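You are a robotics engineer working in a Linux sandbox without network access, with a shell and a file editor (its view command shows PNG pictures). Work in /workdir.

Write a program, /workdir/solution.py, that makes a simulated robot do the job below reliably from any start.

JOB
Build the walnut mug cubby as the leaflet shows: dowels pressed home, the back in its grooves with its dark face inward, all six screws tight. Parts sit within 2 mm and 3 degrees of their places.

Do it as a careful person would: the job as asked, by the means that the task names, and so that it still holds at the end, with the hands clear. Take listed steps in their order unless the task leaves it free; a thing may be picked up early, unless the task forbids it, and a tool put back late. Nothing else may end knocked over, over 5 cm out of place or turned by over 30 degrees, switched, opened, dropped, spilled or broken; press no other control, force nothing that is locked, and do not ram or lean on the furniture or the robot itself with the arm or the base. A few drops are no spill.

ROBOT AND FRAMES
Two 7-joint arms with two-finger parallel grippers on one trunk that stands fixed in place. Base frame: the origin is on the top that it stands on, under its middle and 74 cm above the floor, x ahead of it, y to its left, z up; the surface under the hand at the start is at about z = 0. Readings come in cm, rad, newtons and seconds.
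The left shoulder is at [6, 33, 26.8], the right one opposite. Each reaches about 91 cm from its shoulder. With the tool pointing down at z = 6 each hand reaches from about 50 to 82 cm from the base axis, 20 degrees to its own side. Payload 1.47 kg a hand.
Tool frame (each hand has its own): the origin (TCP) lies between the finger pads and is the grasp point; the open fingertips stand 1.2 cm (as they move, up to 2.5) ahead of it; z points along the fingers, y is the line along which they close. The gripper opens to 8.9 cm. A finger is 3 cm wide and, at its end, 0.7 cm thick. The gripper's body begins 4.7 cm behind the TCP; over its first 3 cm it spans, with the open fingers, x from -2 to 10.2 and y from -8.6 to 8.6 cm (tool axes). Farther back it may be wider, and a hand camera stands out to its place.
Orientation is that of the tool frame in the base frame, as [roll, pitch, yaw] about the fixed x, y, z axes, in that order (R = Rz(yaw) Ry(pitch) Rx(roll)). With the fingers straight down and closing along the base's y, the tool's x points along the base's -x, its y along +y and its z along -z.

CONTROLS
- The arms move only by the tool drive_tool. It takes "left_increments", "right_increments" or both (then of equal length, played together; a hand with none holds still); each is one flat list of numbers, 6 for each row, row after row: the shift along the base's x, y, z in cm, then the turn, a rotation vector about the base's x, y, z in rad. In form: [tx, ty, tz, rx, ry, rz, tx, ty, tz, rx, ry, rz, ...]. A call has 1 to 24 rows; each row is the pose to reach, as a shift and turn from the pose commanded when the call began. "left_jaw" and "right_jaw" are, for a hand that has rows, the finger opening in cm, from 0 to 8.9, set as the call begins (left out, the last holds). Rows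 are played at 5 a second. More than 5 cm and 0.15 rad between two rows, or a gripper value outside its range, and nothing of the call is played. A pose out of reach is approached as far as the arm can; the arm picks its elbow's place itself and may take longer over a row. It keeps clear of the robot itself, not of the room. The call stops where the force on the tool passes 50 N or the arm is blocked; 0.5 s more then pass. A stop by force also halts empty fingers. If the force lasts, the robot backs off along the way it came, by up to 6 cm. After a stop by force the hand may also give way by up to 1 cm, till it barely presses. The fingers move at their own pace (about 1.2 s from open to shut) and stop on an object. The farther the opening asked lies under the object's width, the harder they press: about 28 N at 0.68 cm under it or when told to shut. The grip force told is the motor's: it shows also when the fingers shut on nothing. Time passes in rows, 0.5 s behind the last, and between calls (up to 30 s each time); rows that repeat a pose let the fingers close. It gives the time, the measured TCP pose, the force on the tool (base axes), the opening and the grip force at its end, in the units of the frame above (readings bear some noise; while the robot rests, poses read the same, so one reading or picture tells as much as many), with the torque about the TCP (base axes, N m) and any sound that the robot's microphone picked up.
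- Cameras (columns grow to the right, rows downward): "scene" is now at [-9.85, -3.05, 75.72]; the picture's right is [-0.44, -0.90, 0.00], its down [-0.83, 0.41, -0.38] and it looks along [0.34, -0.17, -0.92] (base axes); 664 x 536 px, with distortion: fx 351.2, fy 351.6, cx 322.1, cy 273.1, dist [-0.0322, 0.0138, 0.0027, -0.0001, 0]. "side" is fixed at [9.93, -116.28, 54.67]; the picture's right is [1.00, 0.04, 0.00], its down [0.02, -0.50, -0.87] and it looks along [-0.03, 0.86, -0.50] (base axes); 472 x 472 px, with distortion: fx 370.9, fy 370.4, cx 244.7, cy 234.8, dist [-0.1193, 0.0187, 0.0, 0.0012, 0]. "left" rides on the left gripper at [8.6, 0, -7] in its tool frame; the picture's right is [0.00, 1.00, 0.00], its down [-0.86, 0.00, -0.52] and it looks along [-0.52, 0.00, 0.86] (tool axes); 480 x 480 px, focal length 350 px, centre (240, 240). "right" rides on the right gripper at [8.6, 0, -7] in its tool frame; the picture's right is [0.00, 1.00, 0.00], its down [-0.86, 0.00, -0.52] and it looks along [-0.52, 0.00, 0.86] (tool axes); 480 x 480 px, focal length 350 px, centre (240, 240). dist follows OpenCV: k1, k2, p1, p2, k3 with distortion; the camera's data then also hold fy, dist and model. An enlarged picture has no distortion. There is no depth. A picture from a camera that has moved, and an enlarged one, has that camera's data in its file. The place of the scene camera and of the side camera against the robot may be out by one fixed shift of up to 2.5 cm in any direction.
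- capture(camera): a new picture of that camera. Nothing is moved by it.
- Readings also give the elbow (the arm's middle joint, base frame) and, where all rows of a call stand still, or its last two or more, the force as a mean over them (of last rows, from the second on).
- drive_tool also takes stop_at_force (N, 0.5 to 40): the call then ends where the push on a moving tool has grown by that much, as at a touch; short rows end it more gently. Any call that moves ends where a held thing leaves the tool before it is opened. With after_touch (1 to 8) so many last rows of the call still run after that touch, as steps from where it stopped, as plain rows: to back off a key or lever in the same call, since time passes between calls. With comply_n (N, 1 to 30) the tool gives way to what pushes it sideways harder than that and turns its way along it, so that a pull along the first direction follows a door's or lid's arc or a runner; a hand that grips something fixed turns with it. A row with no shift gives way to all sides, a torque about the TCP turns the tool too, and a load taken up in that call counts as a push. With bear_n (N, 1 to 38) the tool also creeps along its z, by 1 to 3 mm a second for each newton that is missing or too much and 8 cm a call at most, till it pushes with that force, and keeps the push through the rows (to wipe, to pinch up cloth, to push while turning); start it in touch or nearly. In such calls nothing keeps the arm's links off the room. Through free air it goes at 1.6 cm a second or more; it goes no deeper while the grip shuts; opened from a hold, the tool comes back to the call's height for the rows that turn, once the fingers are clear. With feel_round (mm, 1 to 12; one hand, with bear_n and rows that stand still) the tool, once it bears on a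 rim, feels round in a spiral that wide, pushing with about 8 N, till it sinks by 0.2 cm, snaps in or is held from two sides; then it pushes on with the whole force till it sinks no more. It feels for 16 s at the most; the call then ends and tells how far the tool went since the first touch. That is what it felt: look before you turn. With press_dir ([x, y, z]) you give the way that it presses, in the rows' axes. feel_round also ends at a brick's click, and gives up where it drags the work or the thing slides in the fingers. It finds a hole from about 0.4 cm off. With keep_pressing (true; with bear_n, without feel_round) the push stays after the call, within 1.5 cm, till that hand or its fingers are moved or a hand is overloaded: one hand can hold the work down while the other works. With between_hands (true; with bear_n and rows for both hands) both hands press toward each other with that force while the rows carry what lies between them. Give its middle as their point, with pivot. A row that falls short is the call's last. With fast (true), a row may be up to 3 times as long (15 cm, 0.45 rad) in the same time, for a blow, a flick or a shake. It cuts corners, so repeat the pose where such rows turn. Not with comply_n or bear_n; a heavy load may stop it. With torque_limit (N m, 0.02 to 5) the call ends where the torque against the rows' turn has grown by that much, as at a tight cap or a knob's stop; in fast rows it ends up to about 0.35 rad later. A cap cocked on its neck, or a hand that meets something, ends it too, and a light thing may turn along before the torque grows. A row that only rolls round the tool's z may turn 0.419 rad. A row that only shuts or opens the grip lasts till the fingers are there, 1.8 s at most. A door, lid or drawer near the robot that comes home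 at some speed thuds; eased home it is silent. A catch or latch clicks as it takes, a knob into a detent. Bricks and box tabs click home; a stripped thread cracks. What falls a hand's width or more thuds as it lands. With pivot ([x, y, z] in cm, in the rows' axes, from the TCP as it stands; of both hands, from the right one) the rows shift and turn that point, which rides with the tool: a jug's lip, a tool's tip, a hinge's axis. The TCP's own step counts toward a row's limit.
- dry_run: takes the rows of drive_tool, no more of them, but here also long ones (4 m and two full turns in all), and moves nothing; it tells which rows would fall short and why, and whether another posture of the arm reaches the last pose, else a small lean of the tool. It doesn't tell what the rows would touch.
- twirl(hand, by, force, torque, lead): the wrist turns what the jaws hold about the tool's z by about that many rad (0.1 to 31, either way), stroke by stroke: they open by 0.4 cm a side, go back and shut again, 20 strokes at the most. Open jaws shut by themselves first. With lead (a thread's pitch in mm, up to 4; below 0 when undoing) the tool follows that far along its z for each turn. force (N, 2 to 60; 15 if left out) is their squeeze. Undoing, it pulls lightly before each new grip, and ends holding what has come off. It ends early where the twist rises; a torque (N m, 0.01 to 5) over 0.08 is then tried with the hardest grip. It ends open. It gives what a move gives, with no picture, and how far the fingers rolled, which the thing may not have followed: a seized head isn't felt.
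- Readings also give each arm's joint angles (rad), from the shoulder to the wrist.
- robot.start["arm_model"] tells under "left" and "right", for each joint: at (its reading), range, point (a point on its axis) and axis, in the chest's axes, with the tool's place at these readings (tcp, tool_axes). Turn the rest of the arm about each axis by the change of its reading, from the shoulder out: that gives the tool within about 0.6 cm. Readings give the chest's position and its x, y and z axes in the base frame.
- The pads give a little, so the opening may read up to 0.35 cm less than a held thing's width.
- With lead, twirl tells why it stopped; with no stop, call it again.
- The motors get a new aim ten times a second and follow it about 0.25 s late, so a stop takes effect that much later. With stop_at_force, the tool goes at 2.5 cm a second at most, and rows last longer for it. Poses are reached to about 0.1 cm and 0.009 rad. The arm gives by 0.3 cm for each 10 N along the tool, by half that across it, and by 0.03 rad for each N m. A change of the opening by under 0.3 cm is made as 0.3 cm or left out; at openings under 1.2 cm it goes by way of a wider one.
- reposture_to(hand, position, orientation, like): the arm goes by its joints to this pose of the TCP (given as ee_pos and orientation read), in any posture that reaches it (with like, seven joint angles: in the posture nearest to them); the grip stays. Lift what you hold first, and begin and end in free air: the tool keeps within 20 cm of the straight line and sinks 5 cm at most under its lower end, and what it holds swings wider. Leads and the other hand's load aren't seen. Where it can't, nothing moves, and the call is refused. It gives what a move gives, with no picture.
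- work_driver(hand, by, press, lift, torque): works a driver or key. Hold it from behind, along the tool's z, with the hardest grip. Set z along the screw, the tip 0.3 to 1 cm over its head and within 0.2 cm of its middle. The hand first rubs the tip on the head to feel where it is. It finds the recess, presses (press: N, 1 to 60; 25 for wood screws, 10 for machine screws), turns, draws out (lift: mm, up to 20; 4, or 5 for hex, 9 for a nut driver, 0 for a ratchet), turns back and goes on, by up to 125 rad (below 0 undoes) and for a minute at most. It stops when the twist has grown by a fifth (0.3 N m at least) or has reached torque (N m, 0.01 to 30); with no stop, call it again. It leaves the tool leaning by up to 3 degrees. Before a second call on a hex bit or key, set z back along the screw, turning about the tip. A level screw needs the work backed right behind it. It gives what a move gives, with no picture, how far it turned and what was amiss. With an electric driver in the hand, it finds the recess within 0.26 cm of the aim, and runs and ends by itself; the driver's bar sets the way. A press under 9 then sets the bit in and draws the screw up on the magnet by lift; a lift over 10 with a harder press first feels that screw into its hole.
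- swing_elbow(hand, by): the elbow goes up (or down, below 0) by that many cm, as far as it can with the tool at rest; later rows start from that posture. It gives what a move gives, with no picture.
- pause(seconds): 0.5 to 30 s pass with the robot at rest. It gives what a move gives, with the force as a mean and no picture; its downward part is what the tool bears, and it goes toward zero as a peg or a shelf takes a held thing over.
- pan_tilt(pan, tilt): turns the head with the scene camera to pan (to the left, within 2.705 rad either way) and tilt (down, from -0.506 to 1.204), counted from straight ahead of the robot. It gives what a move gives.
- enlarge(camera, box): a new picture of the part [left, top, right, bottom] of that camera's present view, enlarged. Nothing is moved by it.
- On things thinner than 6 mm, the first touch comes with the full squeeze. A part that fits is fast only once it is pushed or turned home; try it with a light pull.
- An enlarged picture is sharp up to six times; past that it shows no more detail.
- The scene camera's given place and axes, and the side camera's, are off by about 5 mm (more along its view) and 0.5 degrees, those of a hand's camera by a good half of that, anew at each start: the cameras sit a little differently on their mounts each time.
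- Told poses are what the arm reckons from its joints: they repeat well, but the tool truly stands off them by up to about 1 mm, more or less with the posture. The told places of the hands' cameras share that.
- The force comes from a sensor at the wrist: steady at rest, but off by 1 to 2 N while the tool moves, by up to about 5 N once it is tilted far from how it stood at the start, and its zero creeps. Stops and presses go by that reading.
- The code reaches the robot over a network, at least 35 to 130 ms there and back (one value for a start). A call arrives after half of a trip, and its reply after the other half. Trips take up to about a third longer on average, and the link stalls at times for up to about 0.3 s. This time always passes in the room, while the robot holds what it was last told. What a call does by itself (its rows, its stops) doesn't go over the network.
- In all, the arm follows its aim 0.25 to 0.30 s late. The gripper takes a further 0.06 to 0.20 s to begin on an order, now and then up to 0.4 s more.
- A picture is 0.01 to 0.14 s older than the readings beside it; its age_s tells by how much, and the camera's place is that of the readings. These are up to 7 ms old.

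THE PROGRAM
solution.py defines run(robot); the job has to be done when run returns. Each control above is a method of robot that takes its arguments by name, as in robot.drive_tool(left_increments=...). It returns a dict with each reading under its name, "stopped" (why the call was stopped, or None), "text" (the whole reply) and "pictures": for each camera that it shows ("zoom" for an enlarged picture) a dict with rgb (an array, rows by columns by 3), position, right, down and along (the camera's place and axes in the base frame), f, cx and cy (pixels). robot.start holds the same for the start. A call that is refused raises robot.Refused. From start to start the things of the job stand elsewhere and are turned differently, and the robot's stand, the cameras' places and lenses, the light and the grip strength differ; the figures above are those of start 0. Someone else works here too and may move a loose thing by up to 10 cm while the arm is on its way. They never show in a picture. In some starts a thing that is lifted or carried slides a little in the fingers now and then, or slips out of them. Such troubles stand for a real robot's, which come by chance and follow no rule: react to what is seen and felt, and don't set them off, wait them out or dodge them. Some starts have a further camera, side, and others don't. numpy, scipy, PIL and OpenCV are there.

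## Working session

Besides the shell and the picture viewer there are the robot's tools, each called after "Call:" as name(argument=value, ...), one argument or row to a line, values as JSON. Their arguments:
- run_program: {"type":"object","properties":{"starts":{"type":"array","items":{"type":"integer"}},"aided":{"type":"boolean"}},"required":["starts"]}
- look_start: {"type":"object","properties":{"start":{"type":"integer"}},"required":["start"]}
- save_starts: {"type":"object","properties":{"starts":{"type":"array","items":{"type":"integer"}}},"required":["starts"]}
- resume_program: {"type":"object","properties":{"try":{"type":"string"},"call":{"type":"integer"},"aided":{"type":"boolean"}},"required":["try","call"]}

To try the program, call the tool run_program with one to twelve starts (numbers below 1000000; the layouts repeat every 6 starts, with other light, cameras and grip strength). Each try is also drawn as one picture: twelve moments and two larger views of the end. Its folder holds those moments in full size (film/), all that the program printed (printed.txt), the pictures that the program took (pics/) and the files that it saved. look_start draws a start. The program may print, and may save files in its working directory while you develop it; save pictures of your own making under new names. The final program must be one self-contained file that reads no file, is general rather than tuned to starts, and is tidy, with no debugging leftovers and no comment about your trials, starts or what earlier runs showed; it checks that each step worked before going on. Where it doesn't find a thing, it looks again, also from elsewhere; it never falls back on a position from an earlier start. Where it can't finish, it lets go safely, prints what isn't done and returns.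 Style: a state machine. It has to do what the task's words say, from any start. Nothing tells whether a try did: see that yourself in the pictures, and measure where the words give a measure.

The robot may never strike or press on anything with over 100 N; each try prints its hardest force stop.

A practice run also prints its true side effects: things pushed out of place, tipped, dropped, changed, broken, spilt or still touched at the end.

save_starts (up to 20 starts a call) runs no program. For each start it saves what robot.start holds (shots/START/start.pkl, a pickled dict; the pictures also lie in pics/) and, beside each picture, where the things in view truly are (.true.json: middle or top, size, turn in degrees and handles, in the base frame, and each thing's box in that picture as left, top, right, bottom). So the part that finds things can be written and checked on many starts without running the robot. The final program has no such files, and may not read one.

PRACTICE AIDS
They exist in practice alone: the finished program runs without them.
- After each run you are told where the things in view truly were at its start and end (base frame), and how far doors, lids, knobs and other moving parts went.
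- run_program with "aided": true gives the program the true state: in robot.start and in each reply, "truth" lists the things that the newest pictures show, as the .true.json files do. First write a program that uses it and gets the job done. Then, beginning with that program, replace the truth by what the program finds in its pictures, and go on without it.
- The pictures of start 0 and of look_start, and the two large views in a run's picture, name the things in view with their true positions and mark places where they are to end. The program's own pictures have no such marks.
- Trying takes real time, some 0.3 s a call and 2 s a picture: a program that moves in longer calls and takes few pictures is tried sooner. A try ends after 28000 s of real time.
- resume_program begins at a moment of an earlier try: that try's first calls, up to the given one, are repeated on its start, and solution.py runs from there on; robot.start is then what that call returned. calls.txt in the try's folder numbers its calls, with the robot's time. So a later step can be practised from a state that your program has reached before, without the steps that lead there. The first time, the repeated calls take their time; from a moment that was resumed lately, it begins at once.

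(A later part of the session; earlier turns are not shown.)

```bash
cd /workdir/dev; ls; wc -l a_core.py kit.py b_vision.py c_table.py d_job.py; cat mk.sh dry.sh; cat c_table.py
```

```text
a_core.py
b_vision.py
brief.sh
c_table.py
d_job.py
dry.py
dry.sh
e1.py
ed.sh
hop.py
hop.sh
kit.py
last.sh
lastv.py
mk.sh
model.py
mont.py
off.py
old
sub.py
t.py
t.sh
t2.py
t3.py
t4.py
up.txt
xp.py
  595 a_core.py
   62 kit.py
  343 b_vision.py
  236 c_table.py
  746 d_job.py
 1982 total
#!/bin/bash
cd /workdir/dev; cat a_core.py kit.py b_vision.py c_table.py d_job.py model.py xp.py "$@" > /workdir/solution.py
#!/bin/bash
# dry.sh "3 1 0 0" "0 0 0 0" ... : kinematic dry runs, two at a time
cd /workdir/dev; cat a_core.py kit.py b_vision.py c_table.py d_job.py model.py xp.py off.py dry.py > /tmp/dry_all.py
printf '%s\n' "$@" | OMP_NUM_THREADS=1 OPENBLAS_NUM_THREADS=1 xargs -P 2 -I{} sh -c 'python3 /tmp/dry_all.py {} > "/tmp/dry_{}.txt" 2>&1'
for a in "$@"; do echo "== $a"; cut -c1-260 "/tmp/dry_$a.txt" | tail -${N:-25}; done


# ---------------------------------------------------------------- the things on the table

class Table:
    """What is known of the things on the table, and the ways to look for them.

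    The main hand is the one before which the kit lies; the other one is the far hand."""

    def __init__(self, robot):
        self.cell = Cell(robot)
        self.main, self.far = self.cell.hands
        self.place = {}
        self.racked, self.built, self.filled = list(SLOT), ["bottom"], []

    def shapes(self, thing):
        """The boxes that a thing consists of, in its own frame."""
        if thing == "rack":
            return RACK_BASE + [(in_rack(part), HALF[part]) for part in self.racked]
        if thing == "cubby":
            return [(pose(PLACE[part]), HALF[part]) for part in self.built]
        return {"stand": [STAND], "block": [BLOCK], "driver": [DRIVER], "leaflet": LEAFLET_STEPS}[thing]

    def boxes(self, *things):
        return [(self.place[thing] @ T, half) for thing in things if thing in self.place for T, half in self.shapes(thing)]

    def loads(self):
        return [(hand.T @ hand.held[0], hand.held[1]) for hand in self.cell.hands if hand.held]

    def hiders(self, *but):
        return self.boxes(*(thing for thing in self.place if thing not in ("leaflet", *but)))

    def note(self, thing, T=None):
        """Keeps where a thing stands, for the arms to stay clear of it."""
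        self.place[thing] = T = self.place[thing] if T is None else T
        extra = {"stand": [STAND_PINS], "block": [BLOCK_TOOLS]}.get(thing, [])
        self.cell.boxes[thing] = self.boxes(thing) + [(T @ B, half) for B, half in extra]

    def add_part(self, part):
        self.built.append(part)
        self.note("cubby")

    def search(self, thing, views, near=None, within=13.0):
        """Looks for a thing's shape in the views, all over the table or near a point; tells whether it is there."""
        colour, low, high, yaws, spacing, least = SEARCH[thing]
        if near is not None:
            low, high = near[:2] - within, near[:2] + within
        solids = [LEAFLET] if thing == "leaflet" else [corners(*box) for box in self.shapes(thing)]
        hiders = self.boxes(*(other for other in ("rack", "driver") if other != thing)) + self.loads()
        hiders += self.boxes("block") if thing == "stand" else []
        T, score = Silhouettes(views, colour, solids, hiders).find(low, high, rad(yaws), spacing)
        log("search", thing, T, score)
        if score > least:
            self.note(thing, T)
        return score > least

    def sightings(self, thing, view, camera=None):
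        """A thing's outline, and the cubby's free holes; the numbers are its shift and turn on the table."""
        T, hiders, shapes = self.place[thing], self.hiders(thing) + self.loads(), self.shapes(thing)
        if thing == "rack" and "back" in self.racked:  # the thin back may lean in its slot
            B, half = shapes.pop(len(RACK_BASE) + self.racked.index("back"))
            hiders.append((T @ B, np.add(half, (0.8, 0, 0))))
        holes = SCREW_HOLES if "top" in self.built else [hole for part in HOLES for hole in HOLES[part]]
        holes = [hole for hole in holes if hole not in self.filled and thing == "cubby"]
        return [Sighting(view, lambda n: T @ flat(*n[:3]), shapes, hiders, rings, camera=camera)
                for rings in [None] + [ring_outline(holes, HOLE_RADIUS)] * bool(holes)]

    def track(self, thing, view, least=0.5, doubt=0.15):
        """Makes a thing's place exact; tells whether it stands about where it stood."""
        fit = Fit(self.sightings(thing, view), (0.5, 0.5, 0.03), 1.0)
        share = fit.share(0.25 if thing == "rack" else 0.1)
        log("track", thing, fit.numbers * (1, 1, 57.3), "share", share, fit.supports, "doubt", fit.doubt)
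        if share < least or fit.doubt[:2].max() > doubt:
            return False
        self.note(thing, self.place[thing] @ flat(*fit.numbers))
        return True

    def find(self, thing):
        """Looks for a thing from high above, from several places if need be."""
        hand, middle = self.main, self.place[thing][:3, 3]
        for offset in ((0, 0), (8, 8), (8, -8)):
            eye = np.r_[np.array([max(middle[0], 26), middle[1]]) + offset, 52 + 6 * ("top" in self.built)]
            options = [viewpoint(eye, middle, X)]
            if hand.held:  # the load hides the middle of the picture
                sides = [self.place[thing][:3, :3] @ turn(heading * Z) @ X for heading in self.outward(thing, (0, 0), 6)]
                options = [aimed(np.r_[middle[:2] + np.divide(offset, 2), 48], -Z, side) for side in sides]
            hand.travel(options[hand.choose([[option] for option in options])])
            view = hand.look()
            if self.track(thing, view) or (self.search(thing, [view], middle) and self.track(thing, view)):
                return view
        raise Trouble(f"the {thing} is not to be seen")

    def find_driver(self):
        """Finds the middle and the turn of the driver's square upper end, from straight above."""
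        hand = self.main
        for _ in range(4):
            T = self.place["driver"]
            hand.travel(viewpoint(T[:3, 3] + 50 * Z, T[:3, 3], X))
            view = hand.look(apply(T, (0, 0, DRIVER_TOP)), 6)
            patches = cv2.findContours(is_yellow(view).astype(np.uint8), cv2.RETR_EXTERNAL, cv2.CHAIN_APPROX_NONE)[0]
            outline = max(patches, key=cv2.contourArea, default=np.zeros((1, 1, 2)))[:, 0] + 0.5
            middle, size, angle = cv2.minAreaRect(view.at_height(outline, DRIVER_TOP - 0.5)[:, :2].astype(np.float32))
            log("driver", middle, size, angle)
            if np.abs(np.subtract(size, 4.2)).max() < 0.35:
                self.note("driver", flat(*middle, yaw_of(T) + wrap(4 * (rad(angle) - yaw_of(T))) / 4))
                return
            if not self.search("driver", [hand.look()], T[:3, 3]):
                break
        raise Trouble("the driver is not to be seen")

    def approach(self, thing, options, above, roll=0.0):
        """Takes the main hand over the best of some poses in a thing's frame and looks; gives that pose and the view.

        At that pose the hand will have room to roll by this angle."""
        hand = self.main
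        for least, doubt in ((0.5, 0.15), (0.4, 1), (0.3, 1), (0.3, 1)):
            targets = [self.place[thing] @ option for option in options]
            ways = [[drawn_back(T, above), T] + [T @ flat(0, 0, roll, z) for z in (0, -7) if roll] for T in targets]
            best = hand.choose(ways)
            hand.travel(*ways[best])
            view = hand.look()
            if not self.track(thing, view, least, doubt):
                self.find(thing)
                if thing == "cubby" and len(self.built) == 1 and self.off_site()[1].max() > 2:
                    raise Astray("the bottom has been moved")
            elif np.linalg.norm((self.place[thing] @ options[best] - targets[best])[:3, 3]) < 1.2:
                return self.place[thing] @ options[best], view
        raise Trouble(f"the {thing} doesn't keep its place")

    def outward(self, thing, point, count):
        """Headings in a thing's frame, those first that point away from the main arm's base."""
        away = np.array(point[:2]) - apply(inverse(self.place[thing]), self.main.base)[:2]
        return sorted(np.arange(count) * 2 * np.pi / count, key=lambda h: -away @ (np.cos(h), np.sin(h)))

    def watch(self, hand, target, eyes):
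        """Takes a hand's camera to one of some eyes, with their upward sides; y counts toward the main arm's side."""
        T = self.place["cubby"] @ np.diag((1, self.main.side, 1, 1))
        options = [viewpoint(apply(T, eye), apply(T, target), T[:3, :3] @ up) for eye, up in eyes]
        hand.travel(options[hand.choose([[option] for option in options])])

    def park(self, hand):
        """Takes a hand up and away, with its arm's broad shoulder turned from where the other one works."""
        away = np.array((24, 8 * hand.side, 0) if hand is self.main else (-12, 41 * hand.side, 0))
        posture = hand.travel(aimed(hand.base + away + 47 * Z, -Z, away))
        if abs(hand.q[0] - posture[0]) > 0.2:
            hand.reposture(posture)

    def building_site(self):
        """Where both arms can work on the cubby and nothing stands in its way."""
        side, others = self.main.side, self.boxes("rack", "block", "stand", "leaflet")
        rim = np.array([(x, y, 1) for x in np.linspace(-7.5, 7.5, 5) for y in np.linspace(-17, 17, 9)])

        def cost(T):
            gap = min(box_distance(apply(T, rim), B, half).min() for B, half in others)
            reach = np.linalg.norm(apply(T, (-4.8, 16.2 * side, 0)) - self.main.base)
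            return np.hypot(T[0, 3] - 28.5, (T[1, 3] - 24 * side) / 1.5) + 2 * max(3.5 - gap, 0) + 2 * max(16.5 - reach, 0)

        sites = [flat(x, y * side, rad(32.5 - x) * side) for x in np.arange(26.5, 30, 0.5) for y in np.arange(20, 28, 0.5)]
        return min(sites, key=cost)

    def off_site(self):
        """The middle and the ends of the bottom's face, and how far each lies from its place on the building site."""
        spots = np.array([(0, 0, THICK), (0, 11, THICK), (0, -11, THICK)])
        return spots, np.linalg.norm(apply(self.building_site(), spots) - apply(self.place["cubby"], spots), axis=1)

    def locate_in_rack(self, part, view):
        """The pose of one board in the rack, where it has some play."""
        rack, slot = self.place["rack"], pose((0, SLOT[part], 2))
        others = [(rack @ B, half) for B, half in RACK_BASE + [(in_rack(p), HALF[p]) for p in self.racked if p != part]]
        board = Sighting(view, lambda n: rack @ slot @ moved(np.eye(4), n[:6]) @ inverse(slot) @ in_rack(part),
                         [(np.eye(4), HALF[part])], others + self.boxes("cubby"))
        fit = Fit([board], (0.5, 0.15, 0.05, 0.03, 0.002, 0.015), 1.3)
        log("in rack", part, fit.numbers, fit.support, fit.doubt)
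        if fit.share(0.1) < 0.5:
            raise Trouble(f"the {part} isn't seen in the rack")
        return board.place(fit.numbers)

    def measure_held(self, holder, views):
        """Finds how a board lies in a hand, which these views show."""
        (T, half), tool = holder.held, holder.tool_in(views[0])
        best, found = 0.6, None
        for reach, slide, twist in [(2.0, 0.4, 0)] + [(3.5, 1.5, twist) for twist in (0, 0.2, -0.2, 0.4, -0.4, 0.6, -0.6)]:
            B = pose(R=turn(twist * Y)) @ T
            sightings = [Sighting(view, lambda n: tool @ moved(np.eye(4), n[:6]) @ B, [(np.eye(4), half)], self.hiders())
                         for view in views]
            fit = Fit(sightings, (slide, 0.15, slide, 0.015, 0.08, 0.008), reach)
            share = fit.share(0.08)
            log("held", holder.name, twist, fit.numbers, "share", share, fit.support, "doubt", fit.doubt)
            if share > best:
                best, found = share, moved(np.eye(4), fit.numbers) @ B
            if best > 0.75:
                break
        if found is None:
            raise Trouble(f"the board isn't seen in the {holder.name} hand")
        holder.carry(found, half)
        if np.linalg.norm((found - T)[:3, 3]) > 3:
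            raise Trouble(f"the board has shifted in the {holder.name} hand")

    def measure_over(self, holder, spread, reach, cubby_spread=(0.2, 0.2, 0.006)):
        """The other hand's camera sees how a board lies in the holder's fingers; gives its pose in the cubby's frame."""
        T, tool, (B, half), view = self.place["cubby"], holder.T, holder.held, holder.other.look()
        gripper = [(tool @ pose((0, 0, -3)), (1.7, 2.3, 5.7)), (tool @ pose((0, 0, -12)), (6, 6, 8))]
        mount = np.repeat((0.3, 0.006), 3) * (1 if holder is self.main else 0.1)

        def camera(n):
            return view.T @ moved(np.eye(4), n[9:15])

        board = Sighting(view, lambda n: tool @ moved(np.eye(4), n[:6]) @ B, [(np.eye(4), half)],
                         self.hiders("driver") + gripper, camera=camera)
        cubby = Sighting(view, lambda n: T @ flat(*n[6:9]), self.shapes("cubby"),
                         self.hiders("cubby", "driver") + self.loads() + gripper, camera=camera)
        fit = Fit([board, cubby], (*spread, *cubby_spread, *mount), reach)
        relative = inverse(cubby.place(fit.numbers)) @ board.place(fit.numbers)
        log("over", fit.numbers[:9], fit.supports, cubby.expected, relative, fit.doubt[:9])
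        if fit.supports[0] < 0.5 or (fit.supports[1] < 0.5 and cubby.expected > 20 and cubby_spread[0] > 0.01):
            raise Trouble("the board isn't seen over the cubby")
        holder.carry(moved(np.eye(4), fit.numbers[:6]) @ B, half)
        self.note("cubby", cubby.place(fit.numbers))
        return relative

    def measure_laid_top(self):
        """The shift and turn by which the loose top lies off the uprights, as seen from behind and from one end."""
        T, views = self.place["cubby"], []
        for eyes in ([((22, 10, 45), X)], [((0, 25, 48), Y), ((4, 25, 48), X)]):
            self.watch(self.main, (0, 0, 15), eyes)
            views.append(self.main.look())
        *frame, top = self.shapes("cubby")
        sightings = [Sighting(view, place, boxes, self.hiders("cubby") + [(T @ B, half) for B, half in rest])
                     for view in views for place, boxes, rest in ((lambda n: T @ flat(*n[:3]), frame, [top]),
                                                                  (lambda n: T @ flat(*n[:3]) @ flat(*n[3:6]), [top], frame))]
        fit = Fit(sightings, (0.3, 0.3, 0.01, 0.5, 0.5, 0.02), 1.5)
        log("laid top", fit.numbers, fit.supports, fit.doubt)
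        if fit.share(0.15) < 0.6:
            raise Trouble("the top isn't seen on the cubby")
        self.note("cubby", T @ flat(*fit.numbers[:3]))
        return fit.numbers[3:]
```

```bash
cd /workdir/dev; cat dry.py; cat kit.py
```

```text
# kinematic dry run of the whole job: ./t.sh dry.py LAYOUT [dx dy dyaw]
K=int(sys.argv[1]); DX,DY,DA=[float(a) for a in sys.argv[2:5]] or (0,0,0)
VERB=os.environ.get('V')
START={0:None}
truth=[t for f in glob.glob(f'/workdir/shots/{K}/pics/*.true.json') for t in __import__('json').load(open(f))['things']]
class Kin(Fake):
    pass
Hand.look=_look; Job.enter=_enter; Job.__init__=_init
j=JOB[0]=Job(Fake(K)); c=j.cell; c.reply=dict(c.reply); c.reply['stopped']=None
STATE=['']; WORST={}
def note_gap(h,q):
    if SWEEP[0]:
        g=h.clearance([q])[0]
        if g<WORST.get(STATE[0],(9,))[0]: WORST[STATE[0]]=(round(g,1),h.name)
SWEEP=[False]; NREP=[0]; ROWS=[0]
def call(name,**a):
    c.reply['stopped']=None; CALLS[0]+=1
    if name=='reposture_to':
        h=next(h for h in c.hands if h.name==a['hand']); put(h,q=np.array(a['like'])); NREP[0]+=1
    if name=='drive_tool':
        h=next(h for h in c.hands if h.name+'_increments' in a); aim=h.aim; q=h.q
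        if h.name+'_jaw' in a: c.reply[h.name+'_opening']=a[h.name+'_jaw']
        for r in np.reshape(a[h.name+'_increments'],(-1,6)):
            Q,ok=h.arm.solve(moved(aim,r),[q],6); q=Q[0]; note_gap(h,q); ROWS[0]+=1
            if not ok[0]: c.reply['stopped']='out of reach'; print('   !! out of reach',STATE[0],h.name,q.round(2)); break
        put(h,q=q); h.aim=aim
    return c.reply
c.call=call
def sweep(s,goal):
    SWEEP[0]=True
    try: return _sw(s,goal)
    finally: SWEEP[0]=False
Hand.sweep=sweep
class V:
    def sees(s,p): return np.ones(len(p),bool)
    def __init__(s,h): s.tool=h.T; s.T=s.told=h.T@MOUNT; s.picture=None; s.grey=None
Hand.look=lambda s,*a,**k: V(s)
Hand.view=lambda s,p: None
def table_colour(v): return np.ones(3)
def grasp(s,w): c.reply[s.name+'_opening']=w; return True
Hand.grasp=grasp
_touch=Hand.touch; SINK=[0]
def touch(s,T,force,pace=.5):
    if STATE[0]=='set_upright' and force==9:
        SINK[0]+=1; T=shifted(T,(1.9 if SINK[0]%2 else 1.7)*Z)
    _touch(s,T,force,pace); return STATE[0]=='square_up'
Hand.touch=touch
L=LAY[K]; B0={0:(20,-30,0)}
def search(s,thing,views,near=None,within=0):
    if thing in L: x,y,a=L[thing]; s.note(thing,flat(x,y,rad(a)))
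    if thing=='driver': s.note('driver',flat(L['block'][0],L['block'][1]-4.2,0))
    if thing=='cubby':
        t=next(t for t in truth if 'bottom' in t['name']); s.note('cubby',flat(*t['centre'][:2],rad(t['yaw']+90)))
    return True
Table.search=search
SQ=[0]
def track(s,thing,view,*a):
    if STATE[0]=='square_up':
        SQ[0]+=1; site=s.building_site()
        if SQ[0]==2: s.note('cubby',site@flat(0,0,0.15))
        if SQ[0]==3: s.note('cubby',site@flat(0,0,-0.15))
        if SQ[0]>=4: s.note('cubby',site)
    return True
Table.track=track
def calibrate(s):
    hand,T=s.main,s.place['cubby']@flat(DX,DY,rad(DA)); s.note('cubby',T); print('cubby',fmt(T))
    for eye, up in (((0, 0, 36), X), ((13, 0, 30), X), ((3, 17, 30), Y), ((3, -17, 30), -Y)):
        hand.travel(viewpoint(apply(T, eye), apply(T, (0, 0, THICK)), up))
    s.find('stand'); s.screws=[PINS[k] for k in (0,1,5,6,7,11)]; s.dowels=[p for p in PINS if p not in s.screws]
    return s.next_step()
Job.calibrate=calibrate; j.pending=j.calibrate
def press_home(s,spot,R,force,sway=None):
    hand,home=s.main,pose(spot,R)@pose((0,0,-TIP)); hand.line(shifted(home,2.6*Z)); hand.jaw(0); hand.line(shifted(home,-.9*Z)); hand.line(shifted(home,3.5*Z)); return True
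Job.press_home=press_home
def dowel_slide(*a): return 0
Table.locate_in_rack=lambda s,part,view: s.place['rack']@in_rack(part)
Table.measure_held=lambda s,*a: None
Table.measure_over=lambda s,h,*a: inverse(s.place['cubby'])@h.T@h.held[0]
LT=[0]
def laid(s):
    for eyes in ([((22, 10, 45), X)], [((0, 25, 48), Y), ((4, 25, 48), X)]): s.watch(s.main,(0,0,15),eyes)
    LT[0]+=1; return {1:(.3,.3,0),2:(-.3,-.3,0)}.get(LT[0],(0,0,0))
Table.measure_laid_top=laid
def fd(s): T=s.place['driver']; s.main.travel(viewpoint(T[:3, 3] + 50 * Z, T[:3, 3], X))
Table.find_driver=fd
def bar_end(v): return BAR_END
def spot_offset(*a): return np.zeros(3)
def screw_head(*a): return np.zeros(3)
def screw_hangs(*a): return STATE[0]!='check_screw'
def work(s,by,**k):
    h=s.main; z=5.7 if by<2 else TOP-.1; h.line(shifted(h.aim,(z-apply(h.T,s.tip)[2])*Z)); s.worked=h.T; s.stalled=True; s.proud=-.1
    if by<2:
        gaps=h.clearance(h.q-np.outer([0,.6,1.14],np.eye(7)[6]),True); print('   pick',s.screws[0],h.q.round(2),gaps.round(1)); h.line(h.aim@flat(0,0,1.14))
    h.rise(5)
Job.work_driver=work
if not VERB: log=lambda *a: a[0] in('sweep','TROUBLE') and print('  ',*[fmt(v) for v in a])
if os.environ.get('HOOK'): exec(open(os.environ['HOOK']).read())
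state=j.survey; t0=time.time()
while state:
    state=j.enter(state); STATE[0]=state.__name__; t=time.time()
    if VERB: print(STATE[0],j.part)
    try: nxt=state()
    except Trouble as e: print('  ',j.part,j.hole,end=' '); nxt=j.recover(state,e)
    if time.time()-t>12: print('   slow',STATE[0],j.part,round(time.time()-t))
    state=nxt
print('layout',K,'calls',CALLS[0],'rows',ROWS[0],'repostures',NREP[0],'cpu',round(time.time()-t0),{k:v for k,v in WORST.items() if v[0]<1.0})

# ---------------------------------------------------------------- the kit
# The cubby's frame lies under the middle of its bottom: x toward its back, y to the left, z up.
# A part's frame lies in its middle, with the axes that it has in the finished cubby.

THICK, HEIGHT = 1.6, 18.3
UPPER = THICK + HEIGHT
HALF = {"bottom": (7.5, 17, 0.8), "left side": (7.5, 0.8, 9.15), "right side": (7.5, 0.8, 9.15),
        "divider": (6.85, 0.8, 9.15), "back": (0.15, 15.9, 9.65), "top": (7.5, 17, 0.8)}
PLACE = {"bottom": (0, 0, 0.8), "left side": (0, 16.2, 10.75), "right side": (0, -16.2, 10.75),
         "divider": (-0.65, 0, 10.75), "back": (6.57, 0, 10.75), "top": (0, 0, 20.7)}
HOLES = {part: [(x, PLACE[part][1], THICK) for x in (-4.8, 3.5)] for part in ("left side", "right side", "divider")}

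# The rack's frame: x along its boards, y across them, z up from the table.
SLOT = {"back": -11.15, "right side": -6.0, "divider": -0.5, "left side": 5.0, "top": 11.0}
RACK_FLOOR = 0.8


def in_rack(part, slot=None):
    """The pose of a part in the rack's frame."""
    axes = {"back": np.c_[Y, -X, Z], "top": np.c_[Z, -X, -Y]}.get(part, np.c_[Z, -Y, X])
    return pose((0, SLOT[slot or part], RACK_FLOOR + (np.abs(axes) @ HALF[part])[2]), axes)


RACK_BASE = [(pose((0, 0, 0.4)), (7, 14.5, 0.4))] + [(pose((x, 0, 2)), (1.5, 14.5, 2)) for x in (-5.5, 5.5)]
STAND = (pose((0, 0, 1.55)), (3, 9, 1.55))
BLOCK = (pose((0, 0, 3.5)), (3.5, 9.5, 3.5))
DRIVER = (pose((0, 0, 15.9)), (2.1, 2.1, 6.7))
LEAFLET = [(x, y, z) for x, z in ((-9.65, 0), (9.65, 0), (6.5, 26.5)) for y in (-21, 21)]
LEAFLET_STEPS = [(pose((0.3 * z, 0, z + 2.2)), (9.65 - 0.3 * z, 21, 2.2)) for z in np.arange(6) * 4.4]
STAND_PINS = (pose((0, 0, 3.8)), (1.9, 7.9, 0.7))
BLOCK_TOOLS = (pose((0, 0, 13.3)), (2, 6.5, 6.5))
HOLE_RADIUS = 0.39
PINS = [(x, y) for x in (-1.5, 1.5) for y in (-7.5, -4.5, -1.5, 1.5, 4.5, 7.5)]
SCREW_HEAD, DOWEL_TOP = 3.95, 4.5
DOWEL, DOWEL_HOME, DOWEL_HALF = 3.0, 3.5, (0.4, 0.4, 1.5)

# The tool's pose from a dowel's middle: it leans, so that the arm also reaches the holes near its own base.
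DOWEL_GRIP = aimed((0, 0, 0.5), turn(rad(15) * Y) @ -Z, X) @ pose((-0.6, 0, -TIP))

# The tool's poses from a board's frame: in the rack, at the dowel end, and at the upper end.
RACK_GRIP = {"left side": aimed((6.5, 0, 1.5), -X, Z), "right side": aimed((8.1, 0, 1.5), -X, Z),
             "divider": aimed((6.3, 0, 1.5), -X, Z), "back": aimed((0, 0, 8.3), -Z, -Y), "top": aimed((6.2, 0, 0), -X, -Y)}
FOOT_GRIP = aimed((-1, 0, -7.65), Z, -X)
HEAD_GRIP = aimed((0.3, 0, 7.6), -Z, X)
TOP_SPREAD = (0.5, 0.1, 0.5, 0.03, 0.05, 0.02)

# Postures, high over the table, by which the wrist that holds the top turns round without its weight twisting it.
WRIST_TURN = [(0.9, -0.5, 0, 1.3, 0.2, 2.2, 2.4), (1.5, -0.4, 0, 1.5, -0.5, 1.8, -0.4),
              (1.4, -0.3, 0, 1.6, -1.8, 1.0, -0.1), (0.9, -0.4, 0, 1.9, -2.5, 1.1, 0.4)]

DRIVER_TOP, DRIVER_TIP, DRIVER_HOLD = 22.6, 0.6, 3.3
SCREW, HEAD_RADIUS, TOP = 3.5, 0.4, UPPER + THICK
SCREW_HOLES = [(x, y, TOP) for y in (16.2, -16.2, 0) for x in (-4.8, 3.5)]

BLOCK_TOP, BLOCK_HOLE = 7.0, 0.55

# The driver's yellow body in its bit's frame, and the point of the tool about which it tilts in the fingers.
DRIVER_BODY, TILT_POINT = (pose((0, 0, -16.5)), (2.1, 2.1, 5.5)), np.array((0, 0, 1.2))

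# How far the wrist turns by itself when the bit seeks a screw's recess.
SEEKING_TURN = 1.3
```

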